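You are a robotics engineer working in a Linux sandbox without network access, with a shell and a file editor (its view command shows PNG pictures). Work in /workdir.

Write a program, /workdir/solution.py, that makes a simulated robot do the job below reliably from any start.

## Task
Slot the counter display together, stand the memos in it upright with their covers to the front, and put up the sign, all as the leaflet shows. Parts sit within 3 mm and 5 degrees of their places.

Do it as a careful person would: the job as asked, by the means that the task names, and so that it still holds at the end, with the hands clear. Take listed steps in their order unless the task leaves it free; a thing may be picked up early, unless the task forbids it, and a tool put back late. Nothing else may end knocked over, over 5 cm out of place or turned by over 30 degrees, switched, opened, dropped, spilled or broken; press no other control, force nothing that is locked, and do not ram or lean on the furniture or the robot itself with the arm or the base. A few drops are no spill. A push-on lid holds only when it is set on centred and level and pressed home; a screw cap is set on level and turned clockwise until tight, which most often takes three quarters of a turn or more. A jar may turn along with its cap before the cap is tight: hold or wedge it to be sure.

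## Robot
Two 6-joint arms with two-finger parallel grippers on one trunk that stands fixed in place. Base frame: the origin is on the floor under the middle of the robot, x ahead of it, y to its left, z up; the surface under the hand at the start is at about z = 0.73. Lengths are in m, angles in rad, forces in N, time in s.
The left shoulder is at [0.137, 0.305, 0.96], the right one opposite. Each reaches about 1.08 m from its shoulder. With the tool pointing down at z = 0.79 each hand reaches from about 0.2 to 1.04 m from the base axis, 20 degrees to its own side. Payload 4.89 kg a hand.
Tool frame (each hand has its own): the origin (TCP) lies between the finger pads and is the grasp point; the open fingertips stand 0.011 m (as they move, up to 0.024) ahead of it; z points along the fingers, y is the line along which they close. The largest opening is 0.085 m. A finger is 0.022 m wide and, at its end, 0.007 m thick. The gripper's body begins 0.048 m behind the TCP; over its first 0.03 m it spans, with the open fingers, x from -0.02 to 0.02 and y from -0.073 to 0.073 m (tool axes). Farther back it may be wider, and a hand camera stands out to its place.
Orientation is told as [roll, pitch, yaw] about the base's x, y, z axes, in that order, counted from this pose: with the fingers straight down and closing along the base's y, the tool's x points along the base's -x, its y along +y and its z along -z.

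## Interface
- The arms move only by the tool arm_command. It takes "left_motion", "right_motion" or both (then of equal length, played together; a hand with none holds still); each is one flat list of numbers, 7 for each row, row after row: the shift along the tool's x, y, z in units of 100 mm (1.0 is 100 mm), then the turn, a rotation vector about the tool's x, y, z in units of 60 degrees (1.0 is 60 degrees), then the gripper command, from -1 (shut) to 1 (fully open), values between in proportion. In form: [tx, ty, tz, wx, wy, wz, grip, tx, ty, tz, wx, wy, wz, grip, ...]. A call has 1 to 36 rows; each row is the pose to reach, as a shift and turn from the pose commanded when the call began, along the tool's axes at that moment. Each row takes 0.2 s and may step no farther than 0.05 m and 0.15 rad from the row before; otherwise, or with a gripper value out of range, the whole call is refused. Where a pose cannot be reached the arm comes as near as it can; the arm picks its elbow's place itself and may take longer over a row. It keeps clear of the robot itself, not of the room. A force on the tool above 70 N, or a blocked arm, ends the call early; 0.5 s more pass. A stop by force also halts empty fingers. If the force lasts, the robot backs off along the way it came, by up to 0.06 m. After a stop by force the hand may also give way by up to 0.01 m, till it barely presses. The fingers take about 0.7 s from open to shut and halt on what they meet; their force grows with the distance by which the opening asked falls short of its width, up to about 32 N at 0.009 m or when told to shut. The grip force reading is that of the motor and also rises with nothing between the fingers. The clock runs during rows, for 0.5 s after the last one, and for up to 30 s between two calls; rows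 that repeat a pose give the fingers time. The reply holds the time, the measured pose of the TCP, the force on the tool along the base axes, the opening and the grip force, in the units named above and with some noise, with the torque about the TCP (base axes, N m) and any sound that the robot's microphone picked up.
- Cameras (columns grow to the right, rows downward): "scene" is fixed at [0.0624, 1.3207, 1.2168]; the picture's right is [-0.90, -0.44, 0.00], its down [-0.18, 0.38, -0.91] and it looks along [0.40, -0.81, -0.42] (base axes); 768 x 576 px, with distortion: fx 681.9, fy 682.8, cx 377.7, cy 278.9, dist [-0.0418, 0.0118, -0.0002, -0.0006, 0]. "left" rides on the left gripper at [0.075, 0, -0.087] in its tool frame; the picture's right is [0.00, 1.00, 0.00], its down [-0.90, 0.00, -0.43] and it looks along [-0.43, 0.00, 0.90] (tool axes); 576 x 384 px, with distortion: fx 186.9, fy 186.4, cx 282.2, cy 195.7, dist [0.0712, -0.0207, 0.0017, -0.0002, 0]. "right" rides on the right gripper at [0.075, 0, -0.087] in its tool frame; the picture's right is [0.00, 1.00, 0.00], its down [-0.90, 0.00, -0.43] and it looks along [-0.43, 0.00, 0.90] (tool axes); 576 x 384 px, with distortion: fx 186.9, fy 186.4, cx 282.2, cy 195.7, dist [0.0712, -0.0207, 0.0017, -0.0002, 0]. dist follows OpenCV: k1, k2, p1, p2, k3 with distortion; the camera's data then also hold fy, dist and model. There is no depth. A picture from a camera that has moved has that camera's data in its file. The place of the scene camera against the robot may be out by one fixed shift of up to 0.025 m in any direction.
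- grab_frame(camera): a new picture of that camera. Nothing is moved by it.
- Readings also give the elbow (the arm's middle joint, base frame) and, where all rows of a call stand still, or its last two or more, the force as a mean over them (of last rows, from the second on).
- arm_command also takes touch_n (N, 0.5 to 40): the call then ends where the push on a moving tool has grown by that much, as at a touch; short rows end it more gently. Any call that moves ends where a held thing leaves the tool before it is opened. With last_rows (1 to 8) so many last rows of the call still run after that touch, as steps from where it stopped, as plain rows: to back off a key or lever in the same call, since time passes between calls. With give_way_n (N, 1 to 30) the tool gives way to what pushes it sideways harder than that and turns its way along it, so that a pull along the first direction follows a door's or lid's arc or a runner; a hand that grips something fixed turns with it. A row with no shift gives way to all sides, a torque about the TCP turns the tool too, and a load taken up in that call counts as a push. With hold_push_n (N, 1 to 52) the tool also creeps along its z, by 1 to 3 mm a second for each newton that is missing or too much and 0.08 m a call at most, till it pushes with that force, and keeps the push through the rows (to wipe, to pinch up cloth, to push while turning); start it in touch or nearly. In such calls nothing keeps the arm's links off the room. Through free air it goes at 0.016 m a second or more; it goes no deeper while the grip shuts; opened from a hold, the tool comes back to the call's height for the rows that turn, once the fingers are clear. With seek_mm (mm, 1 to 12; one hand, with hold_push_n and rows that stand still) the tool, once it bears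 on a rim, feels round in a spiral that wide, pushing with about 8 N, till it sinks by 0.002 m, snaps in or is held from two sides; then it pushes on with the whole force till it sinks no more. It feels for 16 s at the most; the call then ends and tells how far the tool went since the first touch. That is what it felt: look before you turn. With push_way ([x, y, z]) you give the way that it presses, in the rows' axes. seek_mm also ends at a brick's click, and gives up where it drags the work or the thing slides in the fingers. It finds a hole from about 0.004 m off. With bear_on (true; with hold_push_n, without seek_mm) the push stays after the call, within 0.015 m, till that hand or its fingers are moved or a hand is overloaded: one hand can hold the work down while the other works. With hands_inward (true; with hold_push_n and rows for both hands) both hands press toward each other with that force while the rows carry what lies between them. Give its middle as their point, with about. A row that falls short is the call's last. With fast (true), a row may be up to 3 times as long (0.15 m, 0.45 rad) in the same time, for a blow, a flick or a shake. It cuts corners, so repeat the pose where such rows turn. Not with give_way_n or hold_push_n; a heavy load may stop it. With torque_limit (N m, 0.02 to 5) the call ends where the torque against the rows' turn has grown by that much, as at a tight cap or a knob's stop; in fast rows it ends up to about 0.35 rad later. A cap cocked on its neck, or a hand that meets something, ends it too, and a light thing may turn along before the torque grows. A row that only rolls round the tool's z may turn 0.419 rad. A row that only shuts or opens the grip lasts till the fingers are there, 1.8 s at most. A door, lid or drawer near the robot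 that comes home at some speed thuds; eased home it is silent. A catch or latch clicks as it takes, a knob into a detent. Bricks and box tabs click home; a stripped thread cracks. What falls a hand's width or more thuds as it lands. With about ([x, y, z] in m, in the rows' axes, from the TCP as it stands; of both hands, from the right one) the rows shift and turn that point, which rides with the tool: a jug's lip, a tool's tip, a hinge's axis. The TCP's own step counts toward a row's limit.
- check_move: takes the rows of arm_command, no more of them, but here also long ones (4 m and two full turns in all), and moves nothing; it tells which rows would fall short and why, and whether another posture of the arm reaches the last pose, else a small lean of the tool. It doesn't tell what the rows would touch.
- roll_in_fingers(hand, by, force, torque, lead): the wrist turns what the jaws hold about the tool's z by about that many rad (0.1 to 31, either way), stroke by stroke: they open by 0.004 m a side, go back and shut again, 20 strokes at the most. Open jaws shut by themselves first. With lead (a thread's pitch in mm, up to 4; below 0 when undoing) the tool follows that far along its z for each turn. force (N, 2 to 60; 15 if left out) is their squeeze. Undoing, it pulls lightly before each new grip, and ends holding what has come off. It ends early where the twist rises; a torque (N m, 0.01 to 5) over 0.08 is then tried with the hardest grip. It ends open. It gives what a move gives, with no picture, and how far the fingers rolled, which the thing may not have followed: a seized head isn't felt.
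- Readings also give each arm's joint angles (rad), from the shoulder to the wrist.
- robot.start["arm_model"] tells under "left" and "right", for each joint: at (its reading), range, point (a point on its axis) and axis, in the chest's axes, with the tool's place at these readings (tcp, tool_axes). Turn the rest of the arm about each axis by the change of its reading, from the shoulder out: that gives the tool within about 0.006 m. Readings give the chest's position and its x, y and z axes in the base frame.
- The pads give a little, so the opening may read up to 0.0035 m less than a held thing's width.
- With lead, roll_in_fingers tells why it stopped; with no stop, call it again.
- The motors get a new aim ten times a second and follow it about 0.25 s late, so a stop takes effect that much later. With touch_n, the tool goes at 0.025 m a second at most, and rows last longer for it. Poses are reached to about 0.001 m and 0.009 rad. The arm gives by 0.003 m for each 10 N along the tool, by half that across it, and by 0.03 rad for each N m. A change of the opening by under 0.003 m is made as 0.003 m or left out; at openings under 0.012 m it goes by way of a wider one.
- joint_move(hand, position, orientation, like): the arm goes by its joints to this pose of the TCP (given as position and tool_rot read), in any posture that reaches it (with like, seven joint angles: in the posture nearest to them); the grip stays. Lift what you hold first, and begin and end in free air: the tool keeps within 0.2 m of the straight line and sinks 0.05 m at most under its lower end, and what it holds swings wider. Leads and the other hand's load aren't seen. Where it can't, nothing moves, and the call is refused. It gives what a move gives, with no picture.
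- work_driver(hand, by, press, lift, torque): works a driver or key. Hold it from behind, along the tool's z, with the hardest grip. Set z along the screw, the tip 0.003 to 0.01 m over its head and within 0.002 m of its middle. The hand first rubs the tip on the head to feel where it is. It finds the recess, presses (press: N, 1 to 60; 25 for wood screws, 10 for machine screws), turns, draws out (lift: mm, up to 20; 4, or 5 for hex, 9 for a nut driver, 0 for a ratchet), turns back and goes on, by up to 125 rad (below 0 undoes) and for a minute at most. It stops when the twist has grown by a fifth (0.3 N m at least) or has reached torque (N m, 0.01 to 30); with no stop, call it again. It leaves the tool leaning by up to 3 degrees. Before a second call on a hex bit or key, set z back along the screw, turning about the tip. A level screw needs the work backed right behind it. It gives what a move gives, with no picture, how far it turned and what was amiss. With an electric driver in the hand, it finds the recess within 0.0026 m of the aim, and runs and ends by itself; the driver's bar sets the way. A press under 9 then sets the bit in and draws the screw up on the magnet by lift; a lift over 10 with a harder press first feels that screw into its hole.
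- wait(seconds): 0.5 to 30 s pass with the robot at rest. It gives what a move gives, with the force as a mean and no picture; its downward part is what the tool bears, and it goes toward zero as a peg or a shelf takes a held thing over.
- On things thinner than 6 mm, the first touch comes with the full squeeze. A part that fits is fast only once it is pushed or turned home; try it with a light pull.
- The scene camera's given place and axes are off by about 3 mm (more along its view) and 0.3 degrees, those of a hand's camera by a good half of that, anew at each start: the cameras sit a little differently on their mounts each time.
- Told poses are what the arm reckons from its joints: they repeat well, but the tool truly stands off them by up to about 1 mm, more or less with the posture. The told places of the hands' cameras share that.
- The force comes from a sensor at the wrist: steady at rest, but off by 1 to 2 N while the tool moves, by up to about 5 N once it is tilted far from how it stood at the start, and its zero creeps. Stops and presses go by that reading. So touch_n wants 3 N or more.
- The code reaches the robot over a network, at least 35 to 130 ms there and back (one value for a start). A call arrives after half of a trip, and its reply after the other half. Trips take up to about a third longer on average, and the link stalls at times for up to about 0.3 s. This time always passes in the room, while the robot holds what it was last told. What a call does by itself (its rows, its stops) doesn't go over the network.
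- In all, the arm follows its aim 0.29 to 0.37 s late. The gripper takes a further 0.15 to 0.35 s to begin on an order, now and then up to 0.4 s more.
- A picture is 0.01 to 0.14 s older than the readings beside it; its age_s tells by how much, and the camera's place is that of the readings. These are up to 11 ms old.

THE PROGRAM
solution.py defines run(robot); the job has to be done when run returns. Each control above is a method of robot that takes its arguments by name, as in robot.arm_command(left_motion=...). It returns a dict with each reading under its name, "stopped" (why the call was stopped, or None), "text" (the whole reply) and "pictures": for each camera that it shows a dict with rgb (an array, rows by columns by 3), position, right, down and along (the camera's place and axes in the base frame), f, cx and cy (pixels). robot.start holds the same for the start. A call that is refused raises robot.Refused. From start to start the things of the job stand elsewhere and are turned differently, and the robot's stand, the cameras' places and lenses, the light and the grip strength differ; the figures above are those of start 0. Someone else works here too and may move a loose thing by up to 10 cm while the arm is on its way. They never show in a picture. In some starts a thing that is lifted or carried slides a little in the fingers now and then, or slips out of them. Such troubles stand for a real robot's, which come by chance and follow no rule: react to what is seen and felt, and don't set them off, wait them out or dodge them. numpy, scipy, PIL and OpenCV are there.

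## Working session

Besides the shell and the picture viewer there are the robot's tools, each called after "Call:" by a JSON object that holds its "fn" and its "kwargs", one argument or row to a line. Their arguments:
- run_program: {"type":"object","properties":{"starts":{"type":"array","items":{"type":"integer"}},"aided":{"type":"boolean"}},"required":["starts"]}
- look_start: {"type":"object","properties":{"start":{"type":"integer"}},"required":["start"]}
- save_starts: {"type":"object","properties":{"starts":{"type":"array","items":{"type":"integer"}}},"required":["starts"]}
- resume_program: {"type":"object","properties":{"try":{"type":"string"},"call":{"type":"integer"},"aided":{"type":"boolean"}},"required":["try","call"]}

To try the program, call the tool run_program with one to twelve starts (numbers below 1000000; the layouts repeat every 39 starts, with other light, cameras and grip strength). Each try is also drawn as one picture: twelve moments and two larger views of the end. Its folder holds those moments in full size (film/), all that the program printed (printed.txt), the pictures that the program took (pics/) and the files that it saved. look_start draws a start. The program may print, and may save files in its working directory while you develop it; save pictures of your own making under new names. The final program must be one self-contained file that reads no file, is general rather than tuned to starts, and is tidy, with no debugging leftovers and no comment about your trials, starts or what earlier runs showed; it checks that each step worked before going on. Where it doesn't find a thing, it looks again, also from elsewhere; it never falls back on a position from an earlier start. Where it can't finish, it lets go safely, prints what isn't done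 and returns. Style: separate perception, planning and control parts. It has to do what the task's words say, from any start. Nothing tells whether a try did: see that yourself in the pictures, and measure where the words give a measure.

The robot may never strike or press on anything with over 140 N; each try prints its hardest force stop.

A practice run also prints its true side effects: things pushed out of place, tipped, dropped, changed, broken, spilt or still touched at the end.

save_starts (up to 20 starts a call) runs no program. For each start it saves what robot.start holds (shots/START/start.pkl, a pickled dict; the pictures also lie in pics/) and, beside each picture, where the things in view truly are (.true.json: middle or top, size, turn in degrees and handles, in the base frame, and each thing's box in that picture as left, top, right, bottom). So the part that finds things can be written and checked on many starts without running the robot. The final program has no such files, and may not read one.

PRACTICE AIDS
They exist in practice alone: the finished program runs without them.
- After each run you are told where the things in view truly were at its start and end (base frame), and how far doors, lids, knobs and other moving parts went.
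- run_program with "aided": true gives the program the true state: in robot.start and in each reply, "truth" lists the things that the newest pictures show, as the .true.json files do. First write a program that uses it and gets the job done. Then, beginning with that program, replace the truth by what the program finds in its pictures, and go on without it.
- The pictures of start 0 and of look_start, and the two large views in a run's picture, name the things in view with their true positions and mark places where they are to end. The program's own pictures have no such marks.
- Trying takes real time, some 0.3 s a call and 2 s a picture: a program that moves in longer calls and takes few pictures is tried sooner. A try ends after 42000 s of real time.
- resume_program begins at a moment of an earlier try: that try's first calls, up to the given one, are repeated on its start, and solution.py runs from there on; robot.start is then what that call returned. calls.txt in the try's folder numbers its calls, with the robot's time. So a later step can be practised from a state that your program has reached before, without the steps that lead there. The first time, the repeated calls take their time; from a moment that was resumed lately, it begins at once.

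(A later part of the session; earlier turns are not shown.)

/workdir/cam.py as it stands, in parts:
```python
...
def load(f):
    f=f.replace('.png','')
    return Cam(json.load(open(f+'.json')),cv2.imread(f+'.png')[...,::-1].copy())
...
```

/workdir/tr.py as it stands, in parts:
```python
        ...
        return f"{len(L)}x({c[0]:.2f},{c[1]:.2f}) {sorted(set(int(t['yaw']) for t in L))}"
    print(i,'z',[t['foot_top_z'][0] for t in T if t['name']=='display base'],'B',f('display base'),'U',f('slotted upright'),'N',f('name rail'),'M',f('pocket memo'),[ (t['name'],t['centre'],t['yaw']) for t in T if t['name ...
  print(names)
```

View /workdir/v/a.jpg

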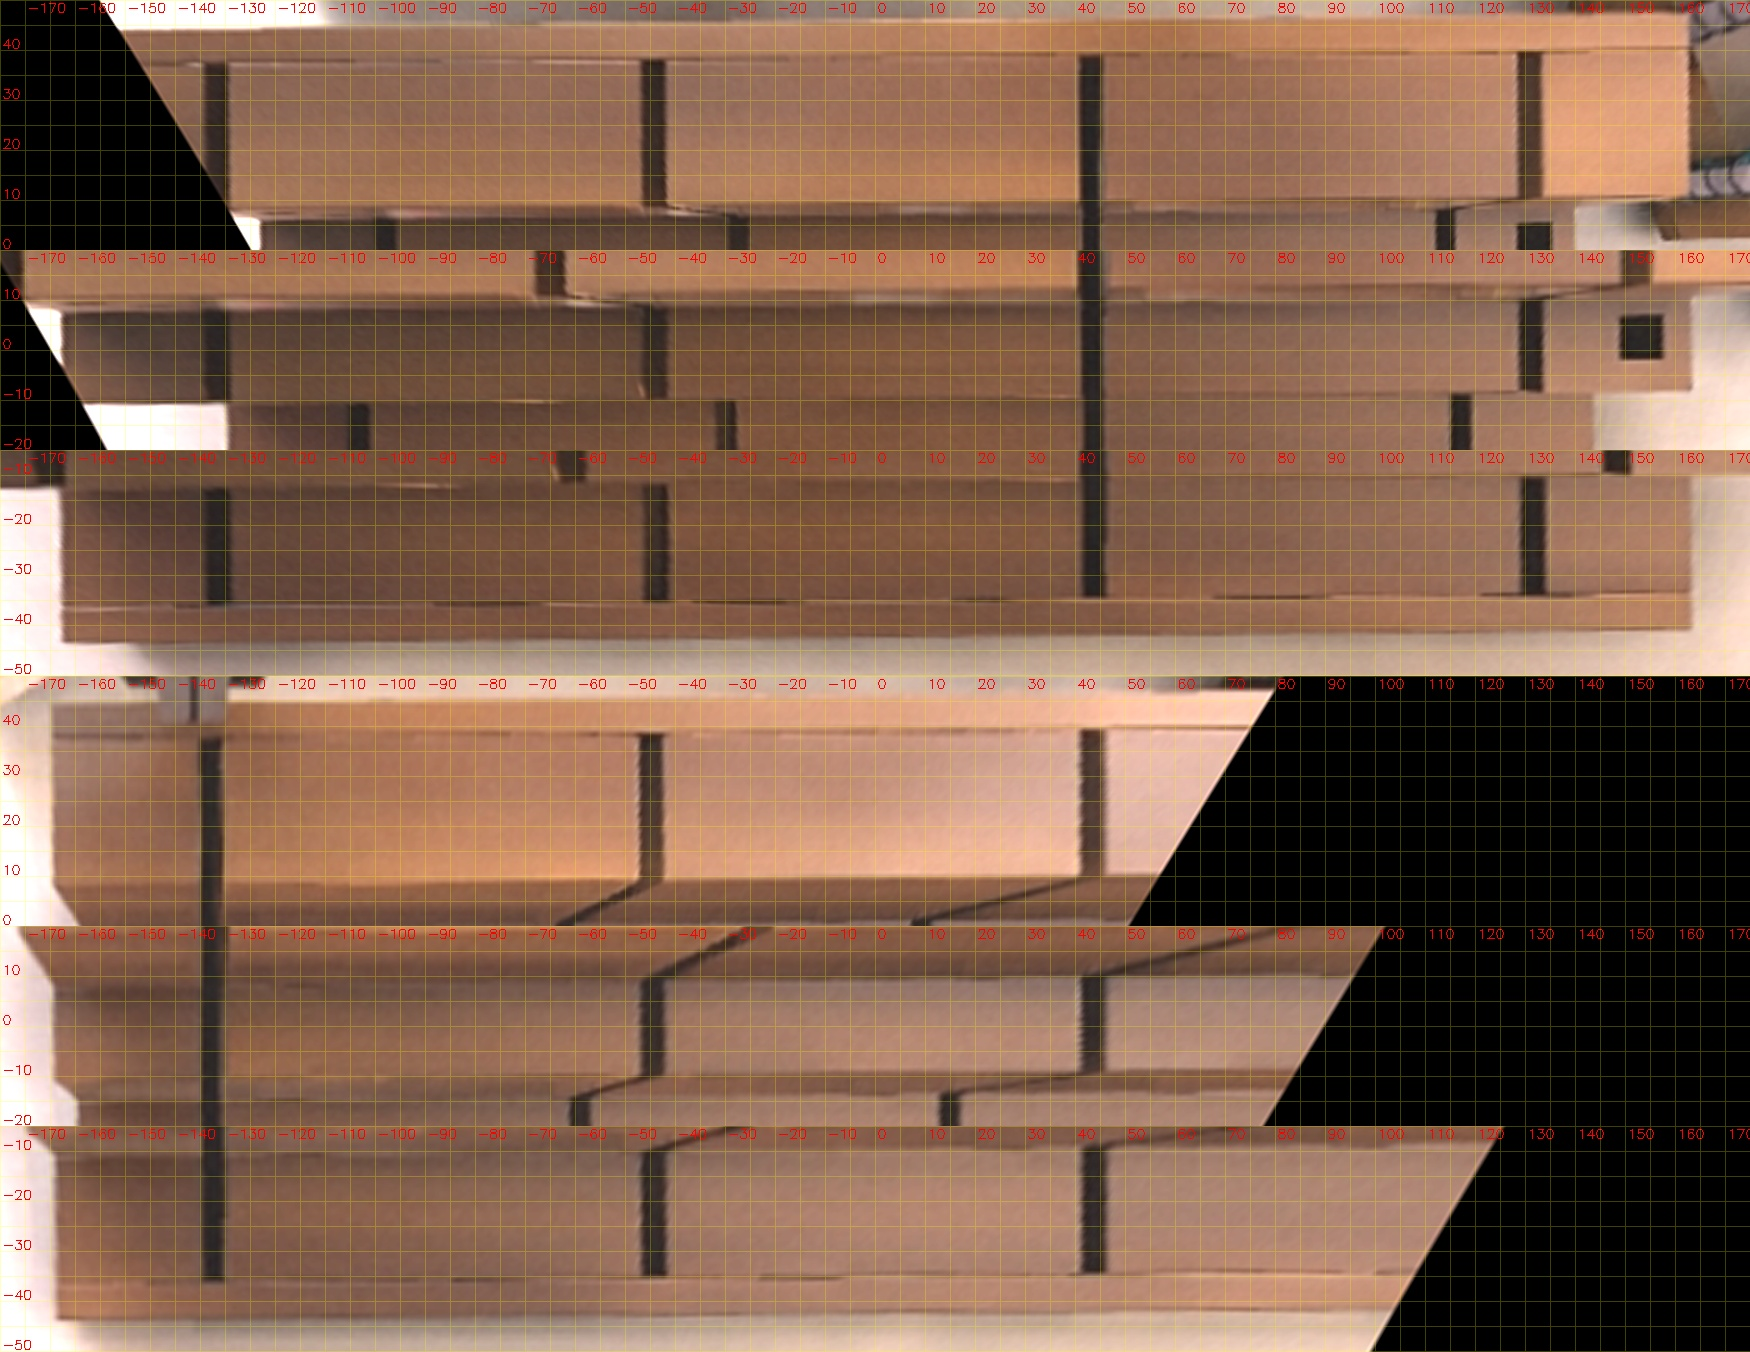

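View /workdir/v/b.jpg

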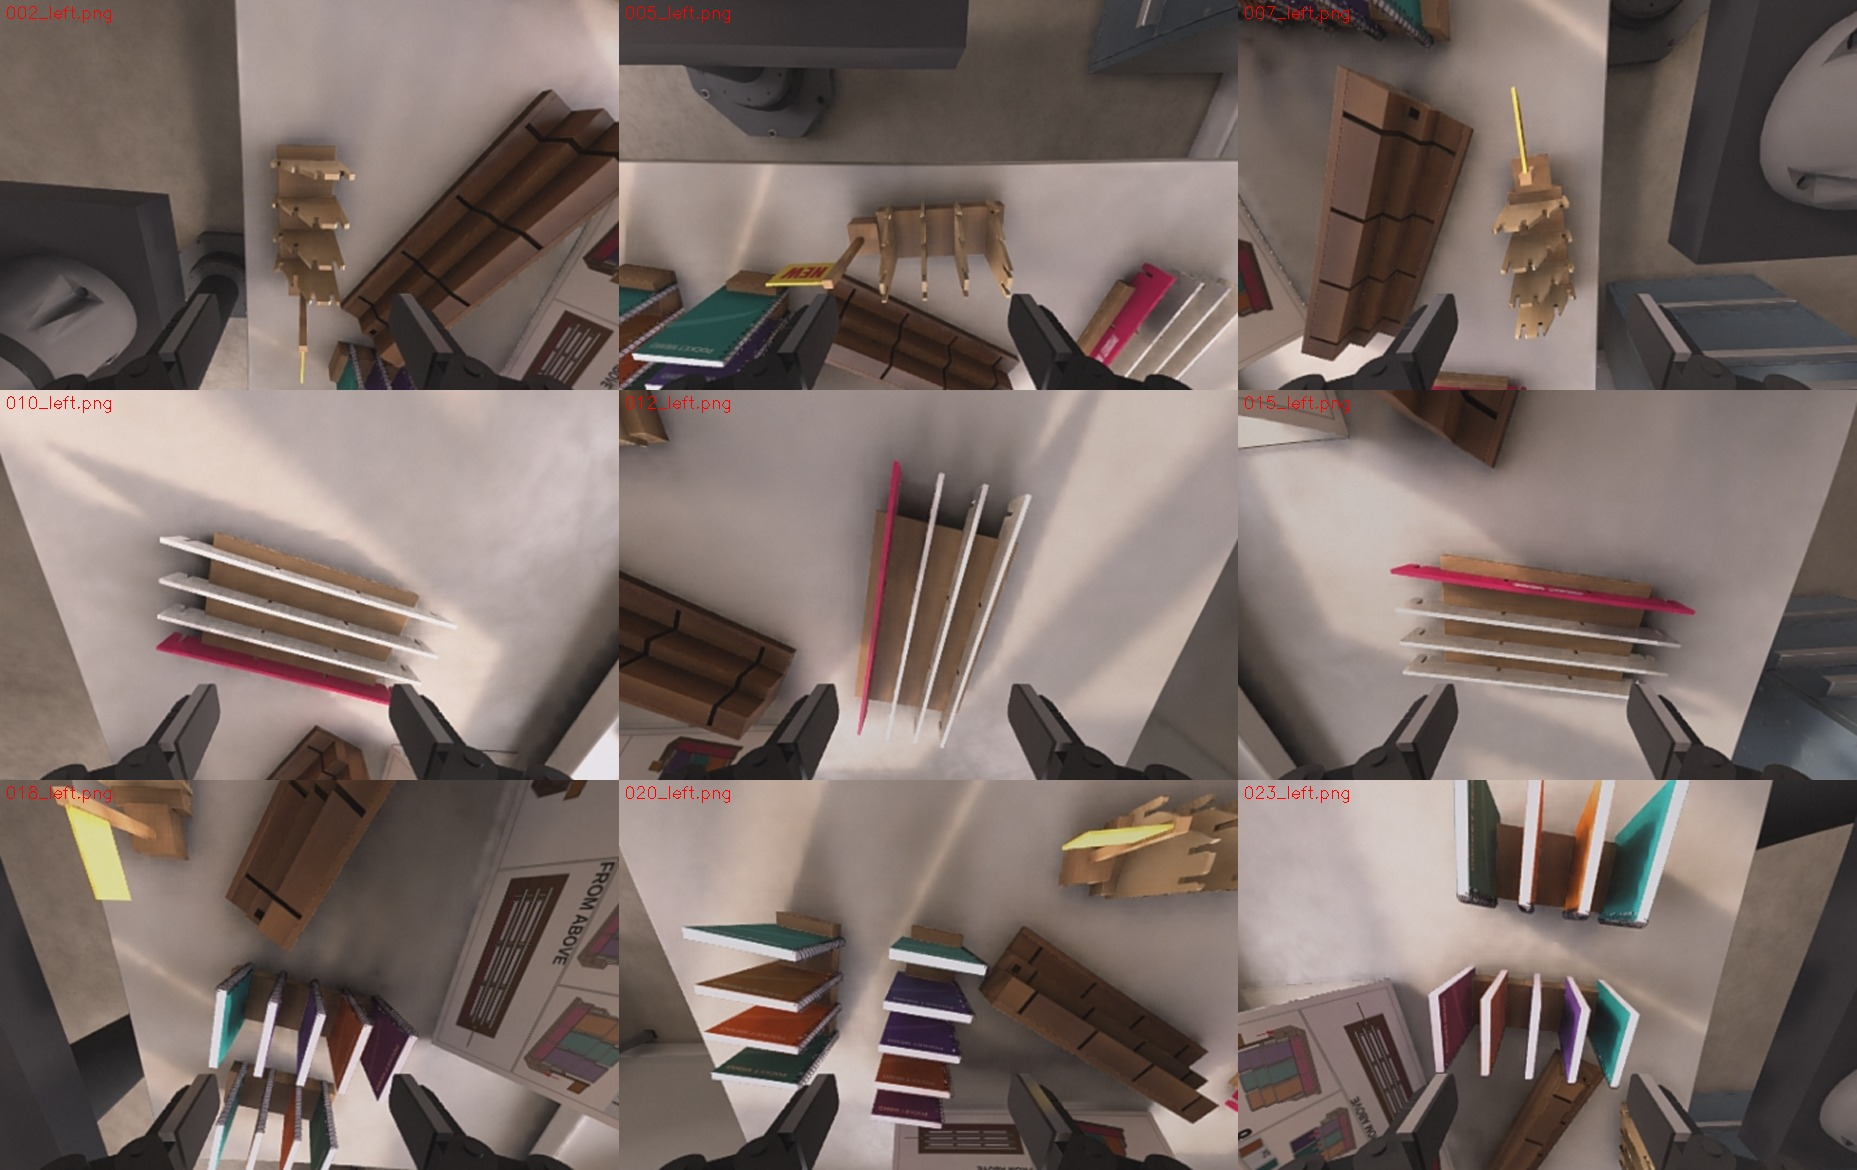

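```bash
cd /workdir
cat > src/a_geometry.py <<'E'
"""Slot the counter display together, stand the memos in it and put up the sign.

The file has five parts: geometry, the kit, perception, planning and control.
Lengths are in metres, except in the kit's drawings, which are in millimetres.
"""
import itertools
from collections import namedtuple

import cv2
import numpy as np
from scipy.ndimage import maximum_filter1d
from scipy.spatial.transform import Rotation

# ======================================================================================
# Geometry
# ======================================================================================

MM = 0.001
DEG = np.pi / 180
UP = np.array([0.0, 0.0, 1.0])
FINGERS_DOWN = np.diag([-1.0, 1.0, -1.0])
inv = np.linalg.inv
norm = np.linalg.norm


def unit(v):
    v = np.asarray(v, float)
    return v / np.maximum(norm(v, axis=-1, keepdims=True), 1e-12)


def wrap(angle):
    return (angle + np.pi) % (2 * np.pi) - np.pi


def pose(place=(0, 0, 0), turn=(0, 0, 0)):
    """A 4 x 4 pose from a place and a rotation vector or matrix."""
    turn = np.asarray(turn, float)
    T = np.eye(4)
    T[:3, :3] = turn if turn.ndim == 2 else Rotation.from_rotvec(turn).as_matrix()
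    T[:3, 3] = place
    return T


def standing(x, y, z, yaw=0.0):
    return pose((x, y, z), (0, 0, yaw))


def twist(T):
    """The shift and the rotation vector of a pose, as six numbers."""
    return np.r_[T[:3, 3], Rotation.from_matrix(T[:3, :3]).as_rotvec()]


def untwist(six):
    return pose(six[:3], six[3:])


def shifted(T, by):
    return pose(by) @ T


def carry(T, points):
    return np.asarray(points) @ T[:3, :3].T + T[:3, 3]


def heading(T):
    return np.arctan2(T[1, 0], T[0, 0])


def line(start, end, step, turn_step=0.14):
    """Poses along the straight way from start (left out) to end."""
    shift = end[:3, 3] - start[:3, 3]
    turn = twist(inv(start) @ end)[3:]
    count = int(max(1, np.ceil(norm(shift) / step - 1e-6), np.ceil(norm(turn) / turn_step)))
    return [shifted(start @ pose(turn=turn * k / count), shift * k / count) for k in range(1, count + 1)]


class Boxes:
    """A set of oriented boxes: what hides things from a camera and what a hand must avoid."""

    def __init__(self, frames=(), halves=()):
        self.frames = np.array(frames, float).reshape(-1, 4, 4)
        self.halves = np.array(halves, float).reshape(-1, 3)

    @staticmethod
    def drawn(*spans):
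        """Boxes given as (x0, x1, y0, y1, z0, z1) in millimetres."""
        spans = np.array(spans, float).reshape(-1, 3, 2) * MM
        return Boxes([pose(s.mean(1)) for s in spans], abs(spans[..., 1] - spans[..., 0]) / 2)

    @staticmethod
    def bars(starts, ends, across, halves):
        """Boxes that run from point to point, with the given half widths."""
        along = unit(ends - starts)
        side = unit(np.cross(along, across))
        frames = np.zeros(along.shape[:-1] + (4, 4))
        frames[..., :3, :] = np.stack([np.cross(side, along), side, along, (starts + ends) / 2], -1)
        frames[..., 3, 3] = 1
        length = norm(ends - starts, axis=-1)[..., None] / 2
        return Boxes(frames, np.concatenate([np.broadcast_to(halves, length.shape[:-1] + (2,)), length], -1))

    @staticmethod
    def join(sets):
        sets = [Boxes()] + list(sets)
        return Boxes(np.concatenate([s.frames for s in sets]), np.concatenate([s.halves for s in sets]))

    def at(self, T):
        """These boxes at a pose, or at each of several poses."""
        frames = np.asarray(T).reshape(-1, 1, 4, 4) @ self.frames
        return Boxes(frames, np.tile(self.halves, (len(frames), 1)))

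    def grown(self, by):
        return Boxes(self.frames, np.maximum(self.halves + by, 1e-5))

    def corners(self):
        signs = np.array(list(itertools.product((-1, 1), repeat=3)))
        local = signs * self.halves[:, None]
        return (local @ self.frames[:, :3, :3].transpose(0, 2, 1) + self.frames[:, None, :3, 3]).reshape(-1, 3)

    def gap(self, other, enough=0.05):
        """The least distance to other boxes (below zero where they overlap), up to enough."""
        apart = other.frames[None, :, :3, 3] - self.frames[:, None, :3, 3]
        span = [(abs(b.frames[:, :3, :3]) @ b.halves[..., None])[..., 0] for b in (self, other)]
        i, j = np.nonzero((abs(apart) - span[0][:, None] - span[1][None]).max(-1) < enough)
        if not len(i):
            return enough
        a, b = self.frames[i, :3, :3].transpose(0, 2, 1), other.frames[j, :3, :3].transpose(0, 2, 1)
        crossed = np.cross(a[:, :, None], b[:, None]).reshape(-1, 9, 3)
        crossed = np.where(norm(crossed, axis=-1, keepdims=True) > 1e-3, unit(crossed), a[:, :1])
        axes = np.concatenate([a, b, crossed], 1)
        reach = (abs(axes @ a.transpose(0, 2, 1)) @ self.halves[i, :, None]
                 + abs(axes @ b.transpose(0, 2, 1)) @ other.halves[j, :, None])
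        return min(enough, (abs(axes @ apart[i, j, :, None]) - reach).max(1).min())

    def hide(self, eye, points):
        """Which points are hidden from the eye by one of the boxes."""
        hidden = np.zeros(len(points), bool)
        rays = points - eye
        length = norm(rays, axis=1)
        for T, half in zip(self.frames, self.halves):
            middle = T[:3, 3] - eye
            ahead = rays @ middle / length
            near = np.nonzero((middle @ middle - ahead ** 2 < half @ half) & ~hidden)[0]
            if len(near):
                origin, way = -middle @ T[:3, :3], rays[near] @ T[:3, :3] + 1e-12
                a, b = (-half - origin) / way, (half - origin) / way
                enter, leave = np.minimum(a, b).max(1), np.maximum(a, b).min(1)
                hidden[near] = (enter < leave) & (enter < 1) & (leave > 0)
        return hidden


class Arm:
    """Closed-form kinematics of one arm, in the posture that it has at the start."""

    JOINTS = [0, 1, 3, 4, 5, 6]
    LINK_HALVES = np.array([0.062, 0.06, 0.045, 0.045, 0.045, 0.042])

    def __init__(self, model, chest):
        point = np.array(model["point"])[self.JOINTS] + chest
        axis = unit(np.array(model["axis"])[self.JOINTS])
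        tool = pose(np.array(model["tcp"]) + chest, np.array(model["tool_axes"]).T)
        side, along = axis[1], tool[:3, 2]
        self.limits = np.array(model["range"])[self.JOINTS]
        self.foot = point[0]
        self.hand = (tool[:3, 3] - point[4]) @ along
        wrist = tool[:3, 3] - self.hand * along
        self.upper, self.fore, self.link = (
            norm(np.cross(v, side)) for v in (point[2] - point[1], point[3] - point[2], wrist - point[3]))
        self.offset = (wrist - self.foot) @ side
        ways = [UP, side, side, side, np.cross(along, side), along]
        self.signs = np.sign([a @ w for a, w in zip(axis, ways)])
        self.zero = np.array(model["at"])[self.JOINTS] - self.signs * self._angles(tool)

    def _angles(self, T):
        along = T[..., :3, 2]
        wrist = T[..., :3, 3] - self.hand * along - self.foot
        with np.errstate(invalid="ignore"):
            swing = (np.arctan2(wrist[..., 1], wrist[..., 0])
                     - np.arcsin(self.offset / norm(wrist[..., :2], axis=-1)))
            ahead = np.stack([np.cos(swing), np.sin(swing), 0 * swing], -1)
            side = np.cross(UP, ahead)
            link = unit(np.cross(along, side))
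            end = wrist - self.link * link
            r, h = (end * ahead).sum(-1), end[..., 2]
            elbow = np.arccos((r * r + h * h - self.upper ** 2 - self.fore ** 2) / (2 * self.upper * self.fore))
        shoulder = np.arctan2(r, h) - np.arctan2(self.fore * np.sin(elbow), self.upper + self.fore * np.cos(elbow))
        pitch = np.arctan2((link * ahead).sum(-1), link[..., 2]) - shoulder - elbow
        lean = np.arctan2((along * side).sum(-1), (along * np.cross(side, link)).sum(-1))
        x = T[..., :3, 0]
        roll = np.arctan2(-(x * np.cross(along, link)).sum(-1), -(x * link).sum(-1))
        return np.stack([swing, shoulder, elbow, pitch, lean, roll], -1)

    def joints(self, T):
        """The joint angles for tool poses; not a number where out of reach."""
        middle = self.limits.mean(1)
        return middle + wrap(self.zero + self.signs * self._angles(np.asarray(T)) - middle)

    def _chain(self, q):
        swing, shoulder, elbow, pitch, lean, roll = np.moveaxis((q - self.zero) * self.signs, -1, 0)[..., None]
        ahead = np.concatenate([np.cos(swing), np.sin(swing), 0 * swing], -1)
        side = np.cross(UP, ahead)
        upper, fore, link = (np.sin(a) * ahead + np.cos(a) * UP
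                             for a in (shoulder, shoulder + elbow, shoulder + elbow + pitch))
        along = np.cos(lean) * np.cross(side, link) + np.sin(lean) * side
        x = -np.cos(roll) * link - np.sin(roll) * np.cross(along, link)
        bend = self.foot + self.upper * upper
        end = bend + self.fore * fore
        across = self.offset * side
        wrist = end + across + self.link * link
        return (self.foot + across, bend + across, bend, end, end + across, wrist), x, along

    def tool(self, q):
        """The tool poses for joint angles."""
        chain, x, along = self._chain(q)
        T = np.zeros(q.shape[:-1] + (4, 4))
        T[..., :3, :] = np.stack([x, np.cross(along, x), along, chain[-1] + self.hand * along], -1)
        T[..., 3, 3] = 1
        return T

    def links(self, q):
        """The arm's links as boxes, for one posture or several."""
        chain, _, along = self._chain(q)
        points = np.stack(chain + (chain[-1] + 0.1 * along,), -2)
        starts, ends = points[..., :-1, :], points[..., 1:, :]
        beyond = unit(ends - starts) * self.LINK_HALVES[:, None]
        return Boxes.bars(starts - beyond, ends + beyond * [[1], [1], [1], [1], [1], [0]],
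                          np.array([0.01, 0.02, 1.0]), np.c_[self.LINK_HALVES, self.LINK_HALVES])


E
cat > src/b_kit.py <<'E'
# ======================================================================================
# The kit: shapes of its parts, and their places as the leaflet shows them.
# A part's frame: x along its face, y through it from front to back, z up from its foot.
# ======================================================================================

TABLE_Z = 0.73
X, Y, Z = np.eye(3)


class Shape:
    """Solid boxes, sampled edges (each with the normals of its two faces) and coloured marks."""

    def __init__(self, name, *spans):
        self.name = name
        self.boxes = Boxes.drawn(*spans)
        self.edges = np.zeros((0, 4, 3))
        self.marks = []

    def edge(self, a, b, face, other_face, spacing=4.0):
        a, b = np.array(a, float), np.array(b, float)
        count = int(round(norm(b - a) / spacing))
        rows = [[(a + (b - a) * (k + 0.5) / count) * MM, unit(b - a), face, other_face] for k in range(count)]
        self.edges = np.concatenate([self.edges, np.reshape(rows, (-1, 4, 3))])
        return self

    def prism(self, outline, low, high, axis=1, spacing=4.0):
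        """The edges of an anticlockwise outline that is drawn out along one axis."""
        def point(uv, w):
            return np.insert(np.array(uv, float), axis, w)

        ends = list(zip(outline, outline[1:] + outline[:1]))
        rims = [unit(point((b[1] - a[1], a[0] - b[0]), 0)) for a, b in ends]
        for k, (a, b) in enumerate(ends):
            for w, sign in ((low, -1), (high, 1)):
                self.edge(point(a, w), point(b, w), rims[k], point((0, 0), sign), spacing)
            if rims[k] @ rims[k - 1] < 0.8:
                self.edge(point(a, low), point(a, high), rims[k], rims[k - 1], spacing)
        return self

    def block(self, x0, x1, y0, y1, z0, z1, spacing=4.0):
        return self.prism([(x0, z0), (x1, z0), (x1, z1), (x0, z1)], y0, y1, spacing=spacing)

    def mark(self, colour, xs, ys, zs, weight=1.0):
        """Points that have this colour from wherever they are seen (or never, with a weight below 0)."""
        points = np.array(list(itertools.product(xs, ys, zs)), float) * MM
        self.marks.append((colour, points, weight))
        return self


SLOTS_X = (-132, -44, 44, 132)
RAILS_YZ = ((-28.5, 12), (-9.5, 42), (9.5, 72), (28.5, 72))
POCKETS_X = (-88, 0, 88)
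POCKETS_YZ = ((-19, 12), (0, 42), (19, 72))
SIGN_XYZ = (154, 0, 12)
COLUMNS = ("orange", "teal", "purple")


def base_shape():
    end, side, low, high, slot, wall, hole = 164, 44.3, -11.7, 7.3, 2.4, 36.8, 4.4
    shape = Shape("base", (-end, end, -side, side, 0, 12), (-end, end, low, side, 0, 42),
                  (-end, end, high, side, 0, 72))
    shape.prism([(-side, 0), (side, 0), (side, 72), (high, 72), (high, 42), (low, 42), (low, 12), (-side, 12)],
                -end, end, axis=0, spacing=6)
    stairs = [(-wall, 12), (low, 12), (low, 42), (high, 42), (high, 72), (wall, 72)]
    for x in SLOTS_X:
        for (a, b), face in zip(zip(stairs, stairs[1:]), itertools.cycle((Z, -Y))):
            for sign in (-1, 1):
                shape.edge((x + sign * slot, *a), (x + sign * slot, *b), face, face, 2.5)
        for y, z in (stairs[0], stairs[-1]):
            shape.edge((x - 1, y, z), (x + 1, y, z), Z, Z, 1)
    x, y = SIGN_XYZ[:2]
    for sign in (-1, 1):
        shape.edge((x + sign * hole, y - 3, 42), (x + sign * hole, y + 3, 42), Z, Z, 1.5)
        shape.edge((x - 3, y + sign * hole, 42), (x + 3, y + sign * hole, 42), Z, Z, 1.5)
    return shape


def upright_shape():
    shape = Shape("upright", (-36.5, -26, -2, 2, 0, 28), (-36.5, -31, -2, 2, 0, 46), (-26, -7, -2, 2, 0, 58),
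                  (-20, -12, -2, 2, 0, 70), (-7, 36.5, -2, 2, 0, 88), (2, 36.5, -2, 2, 0, 106))
    return shape.prism([
        (-35.5, 0), (35.5, 0), (36.5, 1), (36.5, 104.3), (35, 106), (32.3, 106), (30.8, 104.3), (30.8, 88),
        (26.2, 88), (26.2, 104.3), (24.7, 106), (13.3, 106), (11.8, 104.3), (11.8, 88), (7.2, 88), (7.2, 103),
        (5.5, 105.7), (-6, 80), (-7.2, 74), (-7.2, 58), (-11.8, 58), (-11.8, 73), (-13.5, 75.7), (-25, 50),
        (-26.2, 44), (-26.2, 28), (-30.8, 28), (-30.8, 44.3), (-32.3, 46), (-35, 46), (-36.5, 44.3), (-36.5, 1),
    ], -2, 2, spacing=3)


def rail_shape(name):
    outline = [(-144, 40), (-144, 1.5), (-142.5, 0)]
    for x in SLOTS_X:
        outline += [(x - 3.8, 0), (x - 2.3, 1.5), (x - 2.3, 20), (x + 2.3, 20), (x + 2.3, 1.5), (x + 3.8, 0)]
    shape = Shape(name, (-144, 144, -2, 2, 0, 40))
    shape.prism(outline + [(142.5, 0), (144, 1.5), (144, 40)], -2, 2, spacing=4.5)
    for sign in (-1, 1):
        shape.edge((sign * 144, -1, 40), (sign * 144, 1, 40), Z, sign * X, 0.7)
    return shape


def memo_shape():
    shape = Shape("memo", (-40.5, 40.5, -4, 4, 0, 127))
    shape.block(-35.5, 40.5, -4, 4, 0, 127)
    return shape.edge((40.5, -2.5, 127), (40.5, 2.5, 127), Z, X, 1)


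def sign_shape():
    shape = Shape("sign", (-4, 4, -4, 4, 0, 122), (4, 54, -1, 1, 84, 120))
    shape.block(-4, 4, -4, 4, 0, 122, 3)
    return shape.block(4, 54, -1, 1, 84, 120, 3)


def rack_shape(name, *spans):
    shape = Shape(name, *spans)
    for span in spans:
        shape.block(*span, spacing=6)
    return shape


BASE, UPRIGHT, MEMO, SIGN = base_shape(), upright_shape(), memo_shape(), sign_shape()
NAME_RAIL, RAIL = rail_shape("name rail"), rail_shape("rail")
UPRIGHT_RACK = rack_shape("upright rack", (-28, 28, -76, 76, 0, 24), (-17, 17, -110, -76, 0, 30))
RAIL_RACK = rack_shape("rail rack", (-100, 100, -70, 70, 0, 20))
LONG_RACK = rack_shape("long memo rack", (-28, 28, -102, 102, 0, 30))
SHORT_RACK = rack_shape("short memo rack", (-28, 28, -81, 81, 0, 30))

RACK_SEATS = {
    UPRIGHT_RACK: [(UPRIGHT, standing(0, y * MM, 6 * MM)) for y in (60, 20, -20, -60)]
    + [(SIGN, standing(0, -93 * MM, 8 * MM, -90 * DEG))],
    RAIL_RACK: [(NAME_RAIL if y < -50 else RAIL, standing(0, y * MM, 6 * MM)) for y in (-54, -18, 18, 54)],
    LONG_RACK: [(MEMO, standing(0, y * MM, 6 * MM)) for y in (-84, -42, 0, 42, 84)],
    SHORT_RACK: [(MEMO, standing(0, y * MM, 6 * MM)) for y in (-63, -21, 21, 63)],
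}


def finger_tip(opening):
    """How far the fingertips stand ahead of the TCP, in millimetres."""
    return 24 - 57 + np.sqrt(57 ** 2 - (opening / MM / 2 - 6.2) ** 2)


def gripper_boxes(opening):
    """The gripper with its camera, in the tool frame."""
    w, tip = opening / MM / 2, finger_tip(opening)
    spans = [(-20, 20, -25, 25, -75, -48), (-30, 30, -43, 43, -95, -68), (-39, 39, -39, 39, -145, -88),
             (-57, -28, -18, 18, -120, -78), (30, 101, -16, 16, -132, -96), (78, 96, -16, 16, -96, -82)]
    starts, ends, halves = [], [], []
    for s in (-1, 1):
        spans += [(-11, 11, s * w, s * (w + 6.5), tip - 37.5, tip),
                  (-7.5, 7.5, s * w, s * (w + 13.3), tip - 45, tip - 6)]
        inner, outer = (0, s * (w + 7), tip - 44), (0, s * (w + 24), tip - 50)
        starts += [inner, outer, inner]
        ends += [(0, s * 13, -77), (0, s * (58 + w / 4), -72 - w / 2.5), outer]
        halves += [(19.5, 7), (14, 7.5), (8, 6)]
    starts, ends = np.array(starts) * MM, np.array(ends) * MM
    beyond = unit(ends - starts) * 6 * MM
    return Boxes.join([Boxes.drawn(*spans), Boxes.bars(starts - beyond, ends + beyond, X, np.array(halves) * MM)])


class Body:
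    """A thing in the room: its shape and its pose on whatever carries it."""

    def __init__(self, shape, local, parent=None):
        self.shape, self.local, self.parent = shape, local, parent
        self.seat = None
        self.colour = None

    @property
    def pose(self):
        return self.local if self.parent is None else self.parent.pose @ self.local

    @property
    def boxes(self):
        return self.shape.boxes.at(self.pose)

    def lineage(self):
        return [self] + (self.parent.lineage() if self.parent else [])

    def hand_to(self, parent):
        """Change what carries this body, leaving it where it is."""
        self.local = self.pose if parent is None else inv(parent.pose) @ self.pose
        self.parent = parent


E
cat > src/c_vision.py <<'E'
# ======================================================================================
# Perception
# ======================================================================================

def spread(x=0.0, y=0.0, z=0.0, roll=0.0, pitch=0.0, yaw=0.0):
    """How far a pose may be off, along and about its own axes, in millimetres and degrees."""
    return np.array([x * MM, y * MM, z * MM, roll * DEG, pitch * DEG, yaw * DEG])


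class Mount:
    """The correction to a camera's told pose, and how well it is known."""

    def __init__(self, doubt):
        self.local = np.eye(4)
        self.doubt = np.diag(doubt ** 2)


class View:
    """One picture with its camera, and the robot's own parts as they stood when it was taken."""

    def __init__(self, picture, mount, robot_boxes):
        axes = np.array([picture["right"], picture["down"], picture["along"]], float).T
        self.told = pose(picture["position"], Rotation.from_matrix(axes).as_matrix())
        self.focal = np.array([picture["f"], picture.get("fy", picture["f"])], float)
        self.centre = np.array([picture["cx"], picture["cy"]], float)
        self.dist = np.array(picture.get("dist", np.zeros(5)), float)
        self.mount, self.robot_boxes = mount, robot_boxes
        self.rgb = np.asarray(picture["rgb"], np.uint8)
        self.size = np.array(self.rgb.shape[1::-1])
        self.corner = 1.05 * norm(self.size / 2 / self.focal)
        mix = np.array([[0.3, 0.5, 0.2], [1.0, -1.0, 0.0], [0.4, 0.4, -0.8]], np.float32)
        self.tones = cv2.transform(np.log(self.rgb.astype(np.float32) + 25), mix)
        self.tones[..., 1:] = cv2.GaussianBlur(self.tones[..., 1:], (0, 0), 0.6)

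    @property
    def pose(self):
        return self.told @ self.mount.local

    def project(self, points):
        """The pixels of points; far outside the picture for those that are out of view."""
        T = self.pose
        q = (points - T[:3, 3]) @ T[:3, :3]
        depth = np.maximum(q[..., 2], 1e-4)
        x, y = q[..., 0] / depth, q[..., 1] / depth
        r = x * x + y * y
        k1, k2, p1, p2, k3 = self.dist
        scale = 1 + r * (k1 + r * (k2 + r * k3))
        bent = np.stack([x * scale + 2 * p1 * x * y + p2 * (r + 2 * x * x),
                         y * scale + p1 * (r + 2 * y * y) + 2 * p2 * x * y], -1)
        return np.where(r[..., None] < self.corner ** 2, bent * self.focal + self.centre, -1000.0)

    def inside(self, pixels, margin=3):
        return ((pixels > margin) & (pixels < self.size - 1 - margin)).all(-1)

    def sees(self, points, boxes):
        """Which points are in the picture and hidden neither by the boxes nor by the robot."""
        seen = self.inside(self.project(points))
        for hiding in (self.robot_boxes, boxes):
            seen[seen] = ~hiding.hide(self.pose[:3, 3], points[seen])
        return seen

    @staticmethod
    def sample(image, pixels):
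        grid = pixels.astype(np.float32).reshape(len(pixels), -1, 2)
        values = cv2.remap(image, grid[..., 0], grid[..., 1], cv2.INTER_LINEAR, borderMode=cv2.BORDER_REPLICATE)
        return values.reshape(pixels.shape[:-1] + image.shape[2:])


class Trace:
    """The edge samples of one body that one view can see, and what the picture shows across them."""

    STEP = 0.5
    FAINT = 0.05

    def __init__(self, view, body, hiding):
        self.view, self.body = view, body
        T = body.pose
        edges = body.shape.edges
        points = carry(T, edges[:, 0])
        sight = unit(view.pose[:3, 3] - points)
        turned = edges[:, 1:] @ T[:3, :3].T
        facing = (turned[:, 1:] * sight[:, None]).sum(-1).max(1) > 0.03
        facing &= abs((turned[:, 0] * sight).sum(-1)) < 0.99
        facing[facing] = view.sees(points[facing] + 0.001 * sight[facing], hiding)
        self.edges = edges[facing]

    def look(self, reach):
        """Project the samples, and measure the contrast along each one's normal, so many pixels far."""
        view, T = self.view, self.body.pose
        self.points = carry(T, self.edges[:, 0])
        self.pixels = view.project(self.points)
        slopes = (view.project(self.points[:, None] + 1e-4 * np.eye(3)) - self.pixels[:, None]) / 1e-4
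        along = unit(np.einsum("ni,nij->nj", self.edges[:, 1] @ T[:3, :3].T, slopes))
        self.normal = along[:, ::-1] * (1, -1)
        self.gain = np.einsum("nij,nj->ni", slopes, self.normal)
        offsets = np.arange(-reach - 1.5, reach + 1.6, self.STEP)
        across = self.pixels[:, None] + offsets[:, None] * self.normal[:, None]
        tones = sum(view.sample(view.tones, across + side * along[:, None]) for side in (-0.8, 0, 0.8)) / 3
        tones = tones[:, 2:] + 2 * tones[:, 1:-1] + tones[:, :-2]
        self.contrast = norm(tones[:, 2:] - tones[:, :-2], axis=-1) / 4
        self.offsets = offsets[2:-2]

    def peaks(self):
        c = self.contrast
        top = (c[:, 1:-1] >= c[:, :-2]) & (c[:, 1:-1] > c[:, 2:])
        bend = np.maximum(2 * c[:, 1:-1] - c[:, :-2] - c[:, 2:], 1e-9)
        at = self.offsets[1:-1] + self.STEP * np.clip((c[:, 2:] - c[:, :-2]) / (2 * bend), -0.5, 0.5)
        strength = c[:, 1:-1] ** 2 / (c[:, 1:-1] ** 2 + self.FAINT ** 2)
        return at, strength * top

    def nearest(self, width):
        """For each sample the offset of the likeliest edge in the picture, and the trust in it."""
        at, strength = self.peaks()
        trust = strength * np.exp(-0.5 * (at / width) ** 2)
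        pick = np.arange(len(at)), trust.argmax(1)
        return at[pick], trust[pick]

    def rewards(self, width):
        """For each sample and each offset, how near a clear edge it lies."""
        strength = self.peaks()[1].astype(np.float32)
        table = strength.copy()
        for k in range(1, min(int(2.5 * width / self.STEP) + 1, strength.shape[1])):
            fade = np.float32(np.exp(-0.5 * (k * self.STEP / width) ** 2))
            table[:, k:] = np.maximum(table[:, k:], fade * strength[:, :-k])
            table[:, :-k] = np.maximum(table[:, :-k], fade * strength[:, k:])
        return table

    def leverage(self, frame):
        """Pixels along each normal for a shift along, and a turn about, the axes of a frame."""
        R = frame[:3, :3]
        return np.c_[self.gain @ R, np.cross(self.points - frame[:3, 3], self.gain) @ R]


Match = namedtuple("Match", "share count")


class Fitter:
    """Moves bodies, and corrects cameras, until the bodies' edges lie on those in the pictures."""

    def __init__(self, bodies):
        self.bodies = bodies

    def traces(self, views, bodies):
        shown = list(dict.fromkeys(list(self.bodies) + list(bodies)))
        boxes = {b: b.boxes for b in shown}
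        traces = []
        for body in bodies:
            hiding = Boxes.join(boxes[b].grown(-0.0004 if b is body else 0.0002) for b in shown)
            traces += [Trace(view, body, hiding) for view in views]
        return [t for t in traces if len(t.edges)]

    def match(self, views, bodies):
        """The share of the bodies' visible edges that the pictures bear out, and their number."""
        trust = [np.zeros(0)]
        for trace in self.traces(views, bodies):
            trace.look(2)
            trust.append(trace.nearest(0.8)[1])
        trust = np.concatenate(trust)
        return Match(trust.sum() / max(len(trust), 1), len(trust))

    def search(self, views, bodies, mover, span, pivot=np.eye(4), tries=6000):
        """Shift and turn the mover, within the span, to where the bodies' edges fit best."""
        traces = self.traces(views, bodies)
        if not traces:
            return
        free = np.nonzero(span)[0]
        levers = []
        for trace in traces:
            trace.look(1)
            frame = trace.view.pose if isinstance(mover, Mount) else mover.pose @ pivot
            levers.append(trace.leverage(frame)[:, free] * span[free] * (-1 if isinstance(mover, Mount) else 1))
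        lever = np.concatenate(levers)
        pixels = np.maximum(np.percentile(abs(lever), 85, axis=0), 0.3)
        step = max(0.7, (np.prod(2 * pixels + 1) / tries) ** (1 / len(free)))
        reach = int(min(60, np.percentile(abs(lever).sum(1), 95) + 3))
        tables = []
        for trace in traces:
            trace.look(reach)
            tables.append(trace.rewards(0.75 * step))
        table = np.concatenate(tables)
        table = np.pad(table - table.mean(1, keepdims=True), ((0, 0), (1, 1)))
        grid = np.array(list(itertools.product(*(np.linspace(-1, 1, 2 * int(np.ceil(p / step)) + 1) for p in pixels))))
        rows = np.arange(0, len(table), max(1, len(table) // 1200))
        index = (grid @ lever[rows].T / Trace.STEP + table.shape[1] / 2).astype(np.int32)
        score = table[rows, np.clip(index, 0, table.shape[1] - 1)].sum(1)
        move = np.zeros(6)
        move[free] = grid[np.argmax(score * (1 - 0.03 * (grid ** 2).sum(1)))] * span[free]
        mover.local = mover.local @ pivot @ untwist(move) @ inv(pivot)
        if step > 1.0:
            finer = np.zeros(6)
            finer[free] = span[free] * np.minimum(1, 1.6 * step / pixels)
            self.search(views, bodies, mover, finer, pivot, tries)

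    def refine(self, views, bodies, movers, homes=None, widths=(1.5, 1.0, 0.7, 0.7)):
        """Least squares over the movers (bodies or mounts), each with a spread or a covariance.

        The spread counts from a mover's entry in homes, or else from where it is now.
        Returns each mover's covariance.
        """
        homes = {m: (homes or {}).get(m, m.local) for m in movers}
        slots = {m: slice(6 * k, 6 * k + 6) for k, m in enumerate(movers)}
        prior = np.zeros((6 * len(movers),) * 2)
        for mover, doubt in movers.items():
            doubt = np.diag(doubt ** 2) if doubt.ndim == 1 else doubt
            prior[slots[mover], slots[mover]] = inv(doubt + 1e-14 * np.eye(6))
        traces = self.traces(views, bodies)
        for width in widths:
            normal = prior.copy()
            pull = -prior @ np.concatenate([twist(inv(homes[m]) @ m.local) for m in movers])
            for trace in traces:
                trace.look(3)
                offset, trust = trace.nearest(width)
                lever = np.zeros((len(offset), len(pull)))
                for mover in trace.body.lineage():
                    if mover in slots:
                        lever[:, slots[mover]] = trace.leverage(mover.pose)
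                if trace.view.mount in slots:
                    lever[:, slots[trace.view.mount]] = -trace.leverage(trace.view.pose)
                weighted = lever.T * trust / 0.6 ** 2
                normal += weighted @ lever
                pull += weighted @ offset
            step = np.linalg.solve(normal, pull)
            for mover in movers:
                mover.local = mover.local @ untwist(step[slots[mover]])
        doubts = inv(normal)
        return {m: doubts[slots[m], slots[m]] for m in movers}


E
cat > dv.py <<'E'
"""offline helpers"""
import glob,json,os,pickle,sys
import numpy as np,cv2
for f in sorted(glob.glob('/workdir/src/[a-z]_*.py')): exec(compile(open(f).read(),f,'exec'))
np.set_printoptions(precision=2,suppress=True,linewidth=170)
CAM_NOM=pose([0.075,0,-0.087],np.array([[0,1,0],[-0.9026,0,-0.4304],[-0.4304,0,0.9026]]).T)
def loadpic(f):
    f=f.replace('.png',''); d=json.load(open(f+'.json')); d['rgb']=cv2.imread(f+'.png')[...,::-1].copy(); return d
def mkview(f,mount,opening=0.085):
    v=View(loadpic(f),mount,Boxes())
    if 'scene' not in f: v.robot_boxes=gripper_boxes(opening).at(v.told@inv(CAM_NOM)).grown(0.001); v.robot_boxes=Boxes(np.delete(v.robot_boxes.frames,[4,5],0),np.delete(v.robot_boxes.halves,[4,5],0))
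    return v
def draw(view,fitter,bodies,scale=3,crop=True,gain=1.0,pad=15):
    im=cv2.resize(np.clip(view.rgb[...,::-1]*float(gain),0,255).astype(np.uint8),None,fx=scale,fy=scale,interpolation=cv2.INTER_CUBIC); px=[]
    for t in fitter.traces([view],bodies):
        t.look(2); o,w=t.nearest(0.8); px.append(t.pixels)
        for p,ww in zip(t.pixels,w):
            q=(p+0.5)*scale-0.5
            cv2.circle(im,(int(q[0]*16),int(q[1]*16)),14,(0,255,0) if ww>0.4 else (255,0,255),-1,cv2.LINE_AA,4)
    if crop and px:
        px=np.concatenate(px); a=np.maximum(px.min(0)-pad,0).astype(int)*scale; b=(px.max(0)+pad).astype(int)*scale
        im=im[int(a[1]):int(b[1]),int(a[0]):int(b[0])]
    return im
def tile(ims,out,W=1800):
    rows=[];cur=[];w=0
    for im in ims:
        if w+im.shape[1]>W and cur: rows.append(cur);cur=[];w=0
        cur.append(im[:,:W]);w+=im.shape[1]
    rows.append(cur); R=[]
    for r in rows:
        h=max(i.shape[0] for i in r); x=np.hstack([cv2.copyMakeBorder(i,0,h-i.shape[0],0,0,0) for i in r]); R.append(cv2.copyMakeBorder(x,0,0,0,W-x.shape[1],0))
    cv2.imwrite(out,np.vstack(R),[1,90])
def mm(T): t=twist(T); return np.r_[t[:3]*1000,t[3:]/DEG]
def filled(rack):
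    L=[]
    for sh,T in RACK_SEATS[rack.shape]:
        b=Body(sh,T,rack); b.seat=T; L.append(b)
    return L
E
cat > t1.py <<'E'
from dv import *
import time
m=Mount(spread(2,2,2,.2,.2,.2))
V=[mkview(f'runs/003_start10/pics/{k:03d}_left',m) for k in (2,4,7,9,11,14,16)]+[mkview(f'runs/004_start10/pics/{k:03d}_left',m,0) for k in (25,27,29,32,34,36,39,41)]+[mkview(f'runs/006_start10/pics/{k:03d}_left',m) for k in (2,5,7,10,12,15,18,20,23)]
base=Body(BASE,standing(.516,.52,.73,-121*DEG))
ur=Body(UPRIGHT_RACK,standing(.330,.542,.73,3*DEG)); rr=Body(RAIL_RACK,standing(.530,.8435,.73,-12*DEG)); lr=Body(LONG_RACK,standing(.498,.28,.73,-100*DEG)); sr=Body(SHORT_RACK,standing(.4655,.136,.73,-101*DEG))
racks=[ur,rr,lr,sr]; parts={r:filled(r) for r in racks}
ALL=[base]+racks+sum(parts.values(),[]); F=Fitter(ALL)
t=time.time()
for k in range(3):
    d=F.refine(V,[base],{base:spread(5,5,3,0,0,2),m:m.doubt},{m:np.eye(4)},widths=(2,1.5,1,.7))
    print(mm(base.local),mm(m.local),np.sqrt(np.diag(d[m]))*1000,F.match(V,[base]),time.time()-t)
for r in racks:
    P=[p for p in parts[r] if p.shape is not SIGN]
    F.search(V,P,r,spread(4,4,0,0,0,2)); F.refine(V,P,{r:spread(5,5,3,0,0,2),**{p:spread(.5,.5,.3,1,.1,.2) for p in P}})
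    print(r.shape.name,mm(r.local),F.match(V,P),F.match(V,[r]))
    for p in P: print('   ',mm(p.local))
s=parts[ur][-1]; F.search(V,[s],s,spread(6,0,6,0,5,0)); F.refine(V,[s],{s:spread(5,5,5,3,5,5)}); print(mm(s.local),F.match(V,[s]))
pickle.dump([b.local for b in ALL]+[m.local],open('t1.pkl','wb'))
tile([draw(V[0],F,[base],3,gain=1.5),draw(V[0],F,[ur]+parts[ur]),draw(V[3],F,[ur]+parts[ur]),draw(V[5],F,[rr]+parts[rr]),draw(V[-1],F,[lr,sr]+parts[lr]+parts[sr]),draw(V[-2],F,[lr,sr]+parts[lr]+parts[sr])],'v/a.jpg')
E
python3 t1.py
```

```text
[ 516.57  519.51  723.86   -0.      0.   -120.57] [-1.15 -3.16  4.7   0.12  0.1   0.09] [0.03 0.59 1.23 0.11 0.08 0.07] Match(share=np.float64(0.7449673310462751), count=12320) 0.25016140937805176
[ 516.6   519.47  722.62   -0.      0.   -120.55] [-1.14 -3.83  5.78  0.1   0.1   0.09] [0.03 0.58 1.22 0.1  0.08 0.07] Match(share=np.float64(0.7468358636526731), count=12487) 0.48976969718933105
[ 516.6   519.47  722.36   -0.      0.   -120.55] [-1.14 -3.94  6.02  0.1   0.1   0.09] [0.03 0.58 1.22 0.1  0.08 0.07] Match(share=np.float64(0.7467507117321852), count=12510) 0.7427756786346436
upright rack [329.89 543.07 728.15  -0.     0.     2.89] Match(share=np.float64(0.56145024997913), count=7199) Match(share=np.float64(0.24575110408467127), count=858)
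    [ 0.13 60.15  5.04  1.33  0.07 -0.01]
    [-0.13 20.14  6.29  1.44  0.14  0.07]
    [ -0.11 -20.07   7.04   0.9    0.02  -0.21]
    [  0.11 -60.22   5.61   0.89   0.02   0.12]
rail rack [530.12 842.71 727.26   0.    -0.   -12.19] Match(share=np.float64(0.4499273838879173), count=6254) Match(share=np.float64(0.21774016924048722), count=1047)
    [  0.13 -53.65   5.41  -0.09  -0.11   0.13]
    [  0.1  -17.6    6.24   1.52  -0.04  -0.01]
    [-0.04 18.01  6.06  1.87  0.09 -0.06]
    [-0.18 53.29  6.26  1.76 -0.03 -0.11]
long memo rack [ 498.12  280.14  729.15    0.      0.   -100.02] Match(share=np.float64(0.6189844174349418), count=3936) Match(share=np.float64(0.26696282742740385), count=658)
    [ -0.15 -84.25   5.16  -0.25   0.23   0.1 ]
    [ -0.09 -42.39   5.83  -0.28   0.22   0.08]
    [ 0.06  0.11  6.35 -0.01  0.17 -0.13]
    [ 0.11 42.23  6.04  0.3   0.06  0.08]
    [ 0.08 84.33  6.62  0.15  0.01 -0.04]
short memo rack [ 465.93  135.74  727.77    0.     -0.   -101.46] Match(share=np.float64(0.633875501797837), count=2015) Match(share=np.float64(0.33962530069232344), count=342)
    [ -0.71 -63.05   3.72   0.07   0.03  -0.04]
    [ -0.09 -21.19   5.75  -0.24   0.08  -0.05]
    [ 0.45 21.21  7.11  0.22 -0.06  0.15]
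    [ 0.37 63.02  7.4  -0.26  0.01  0.16]
[  0.24 -97.4    3.05   2.33   2.26 -89.81] Match(share=np.float64(0.7397762837427192), count=1350)
```

View /workdir/v/a.jpg

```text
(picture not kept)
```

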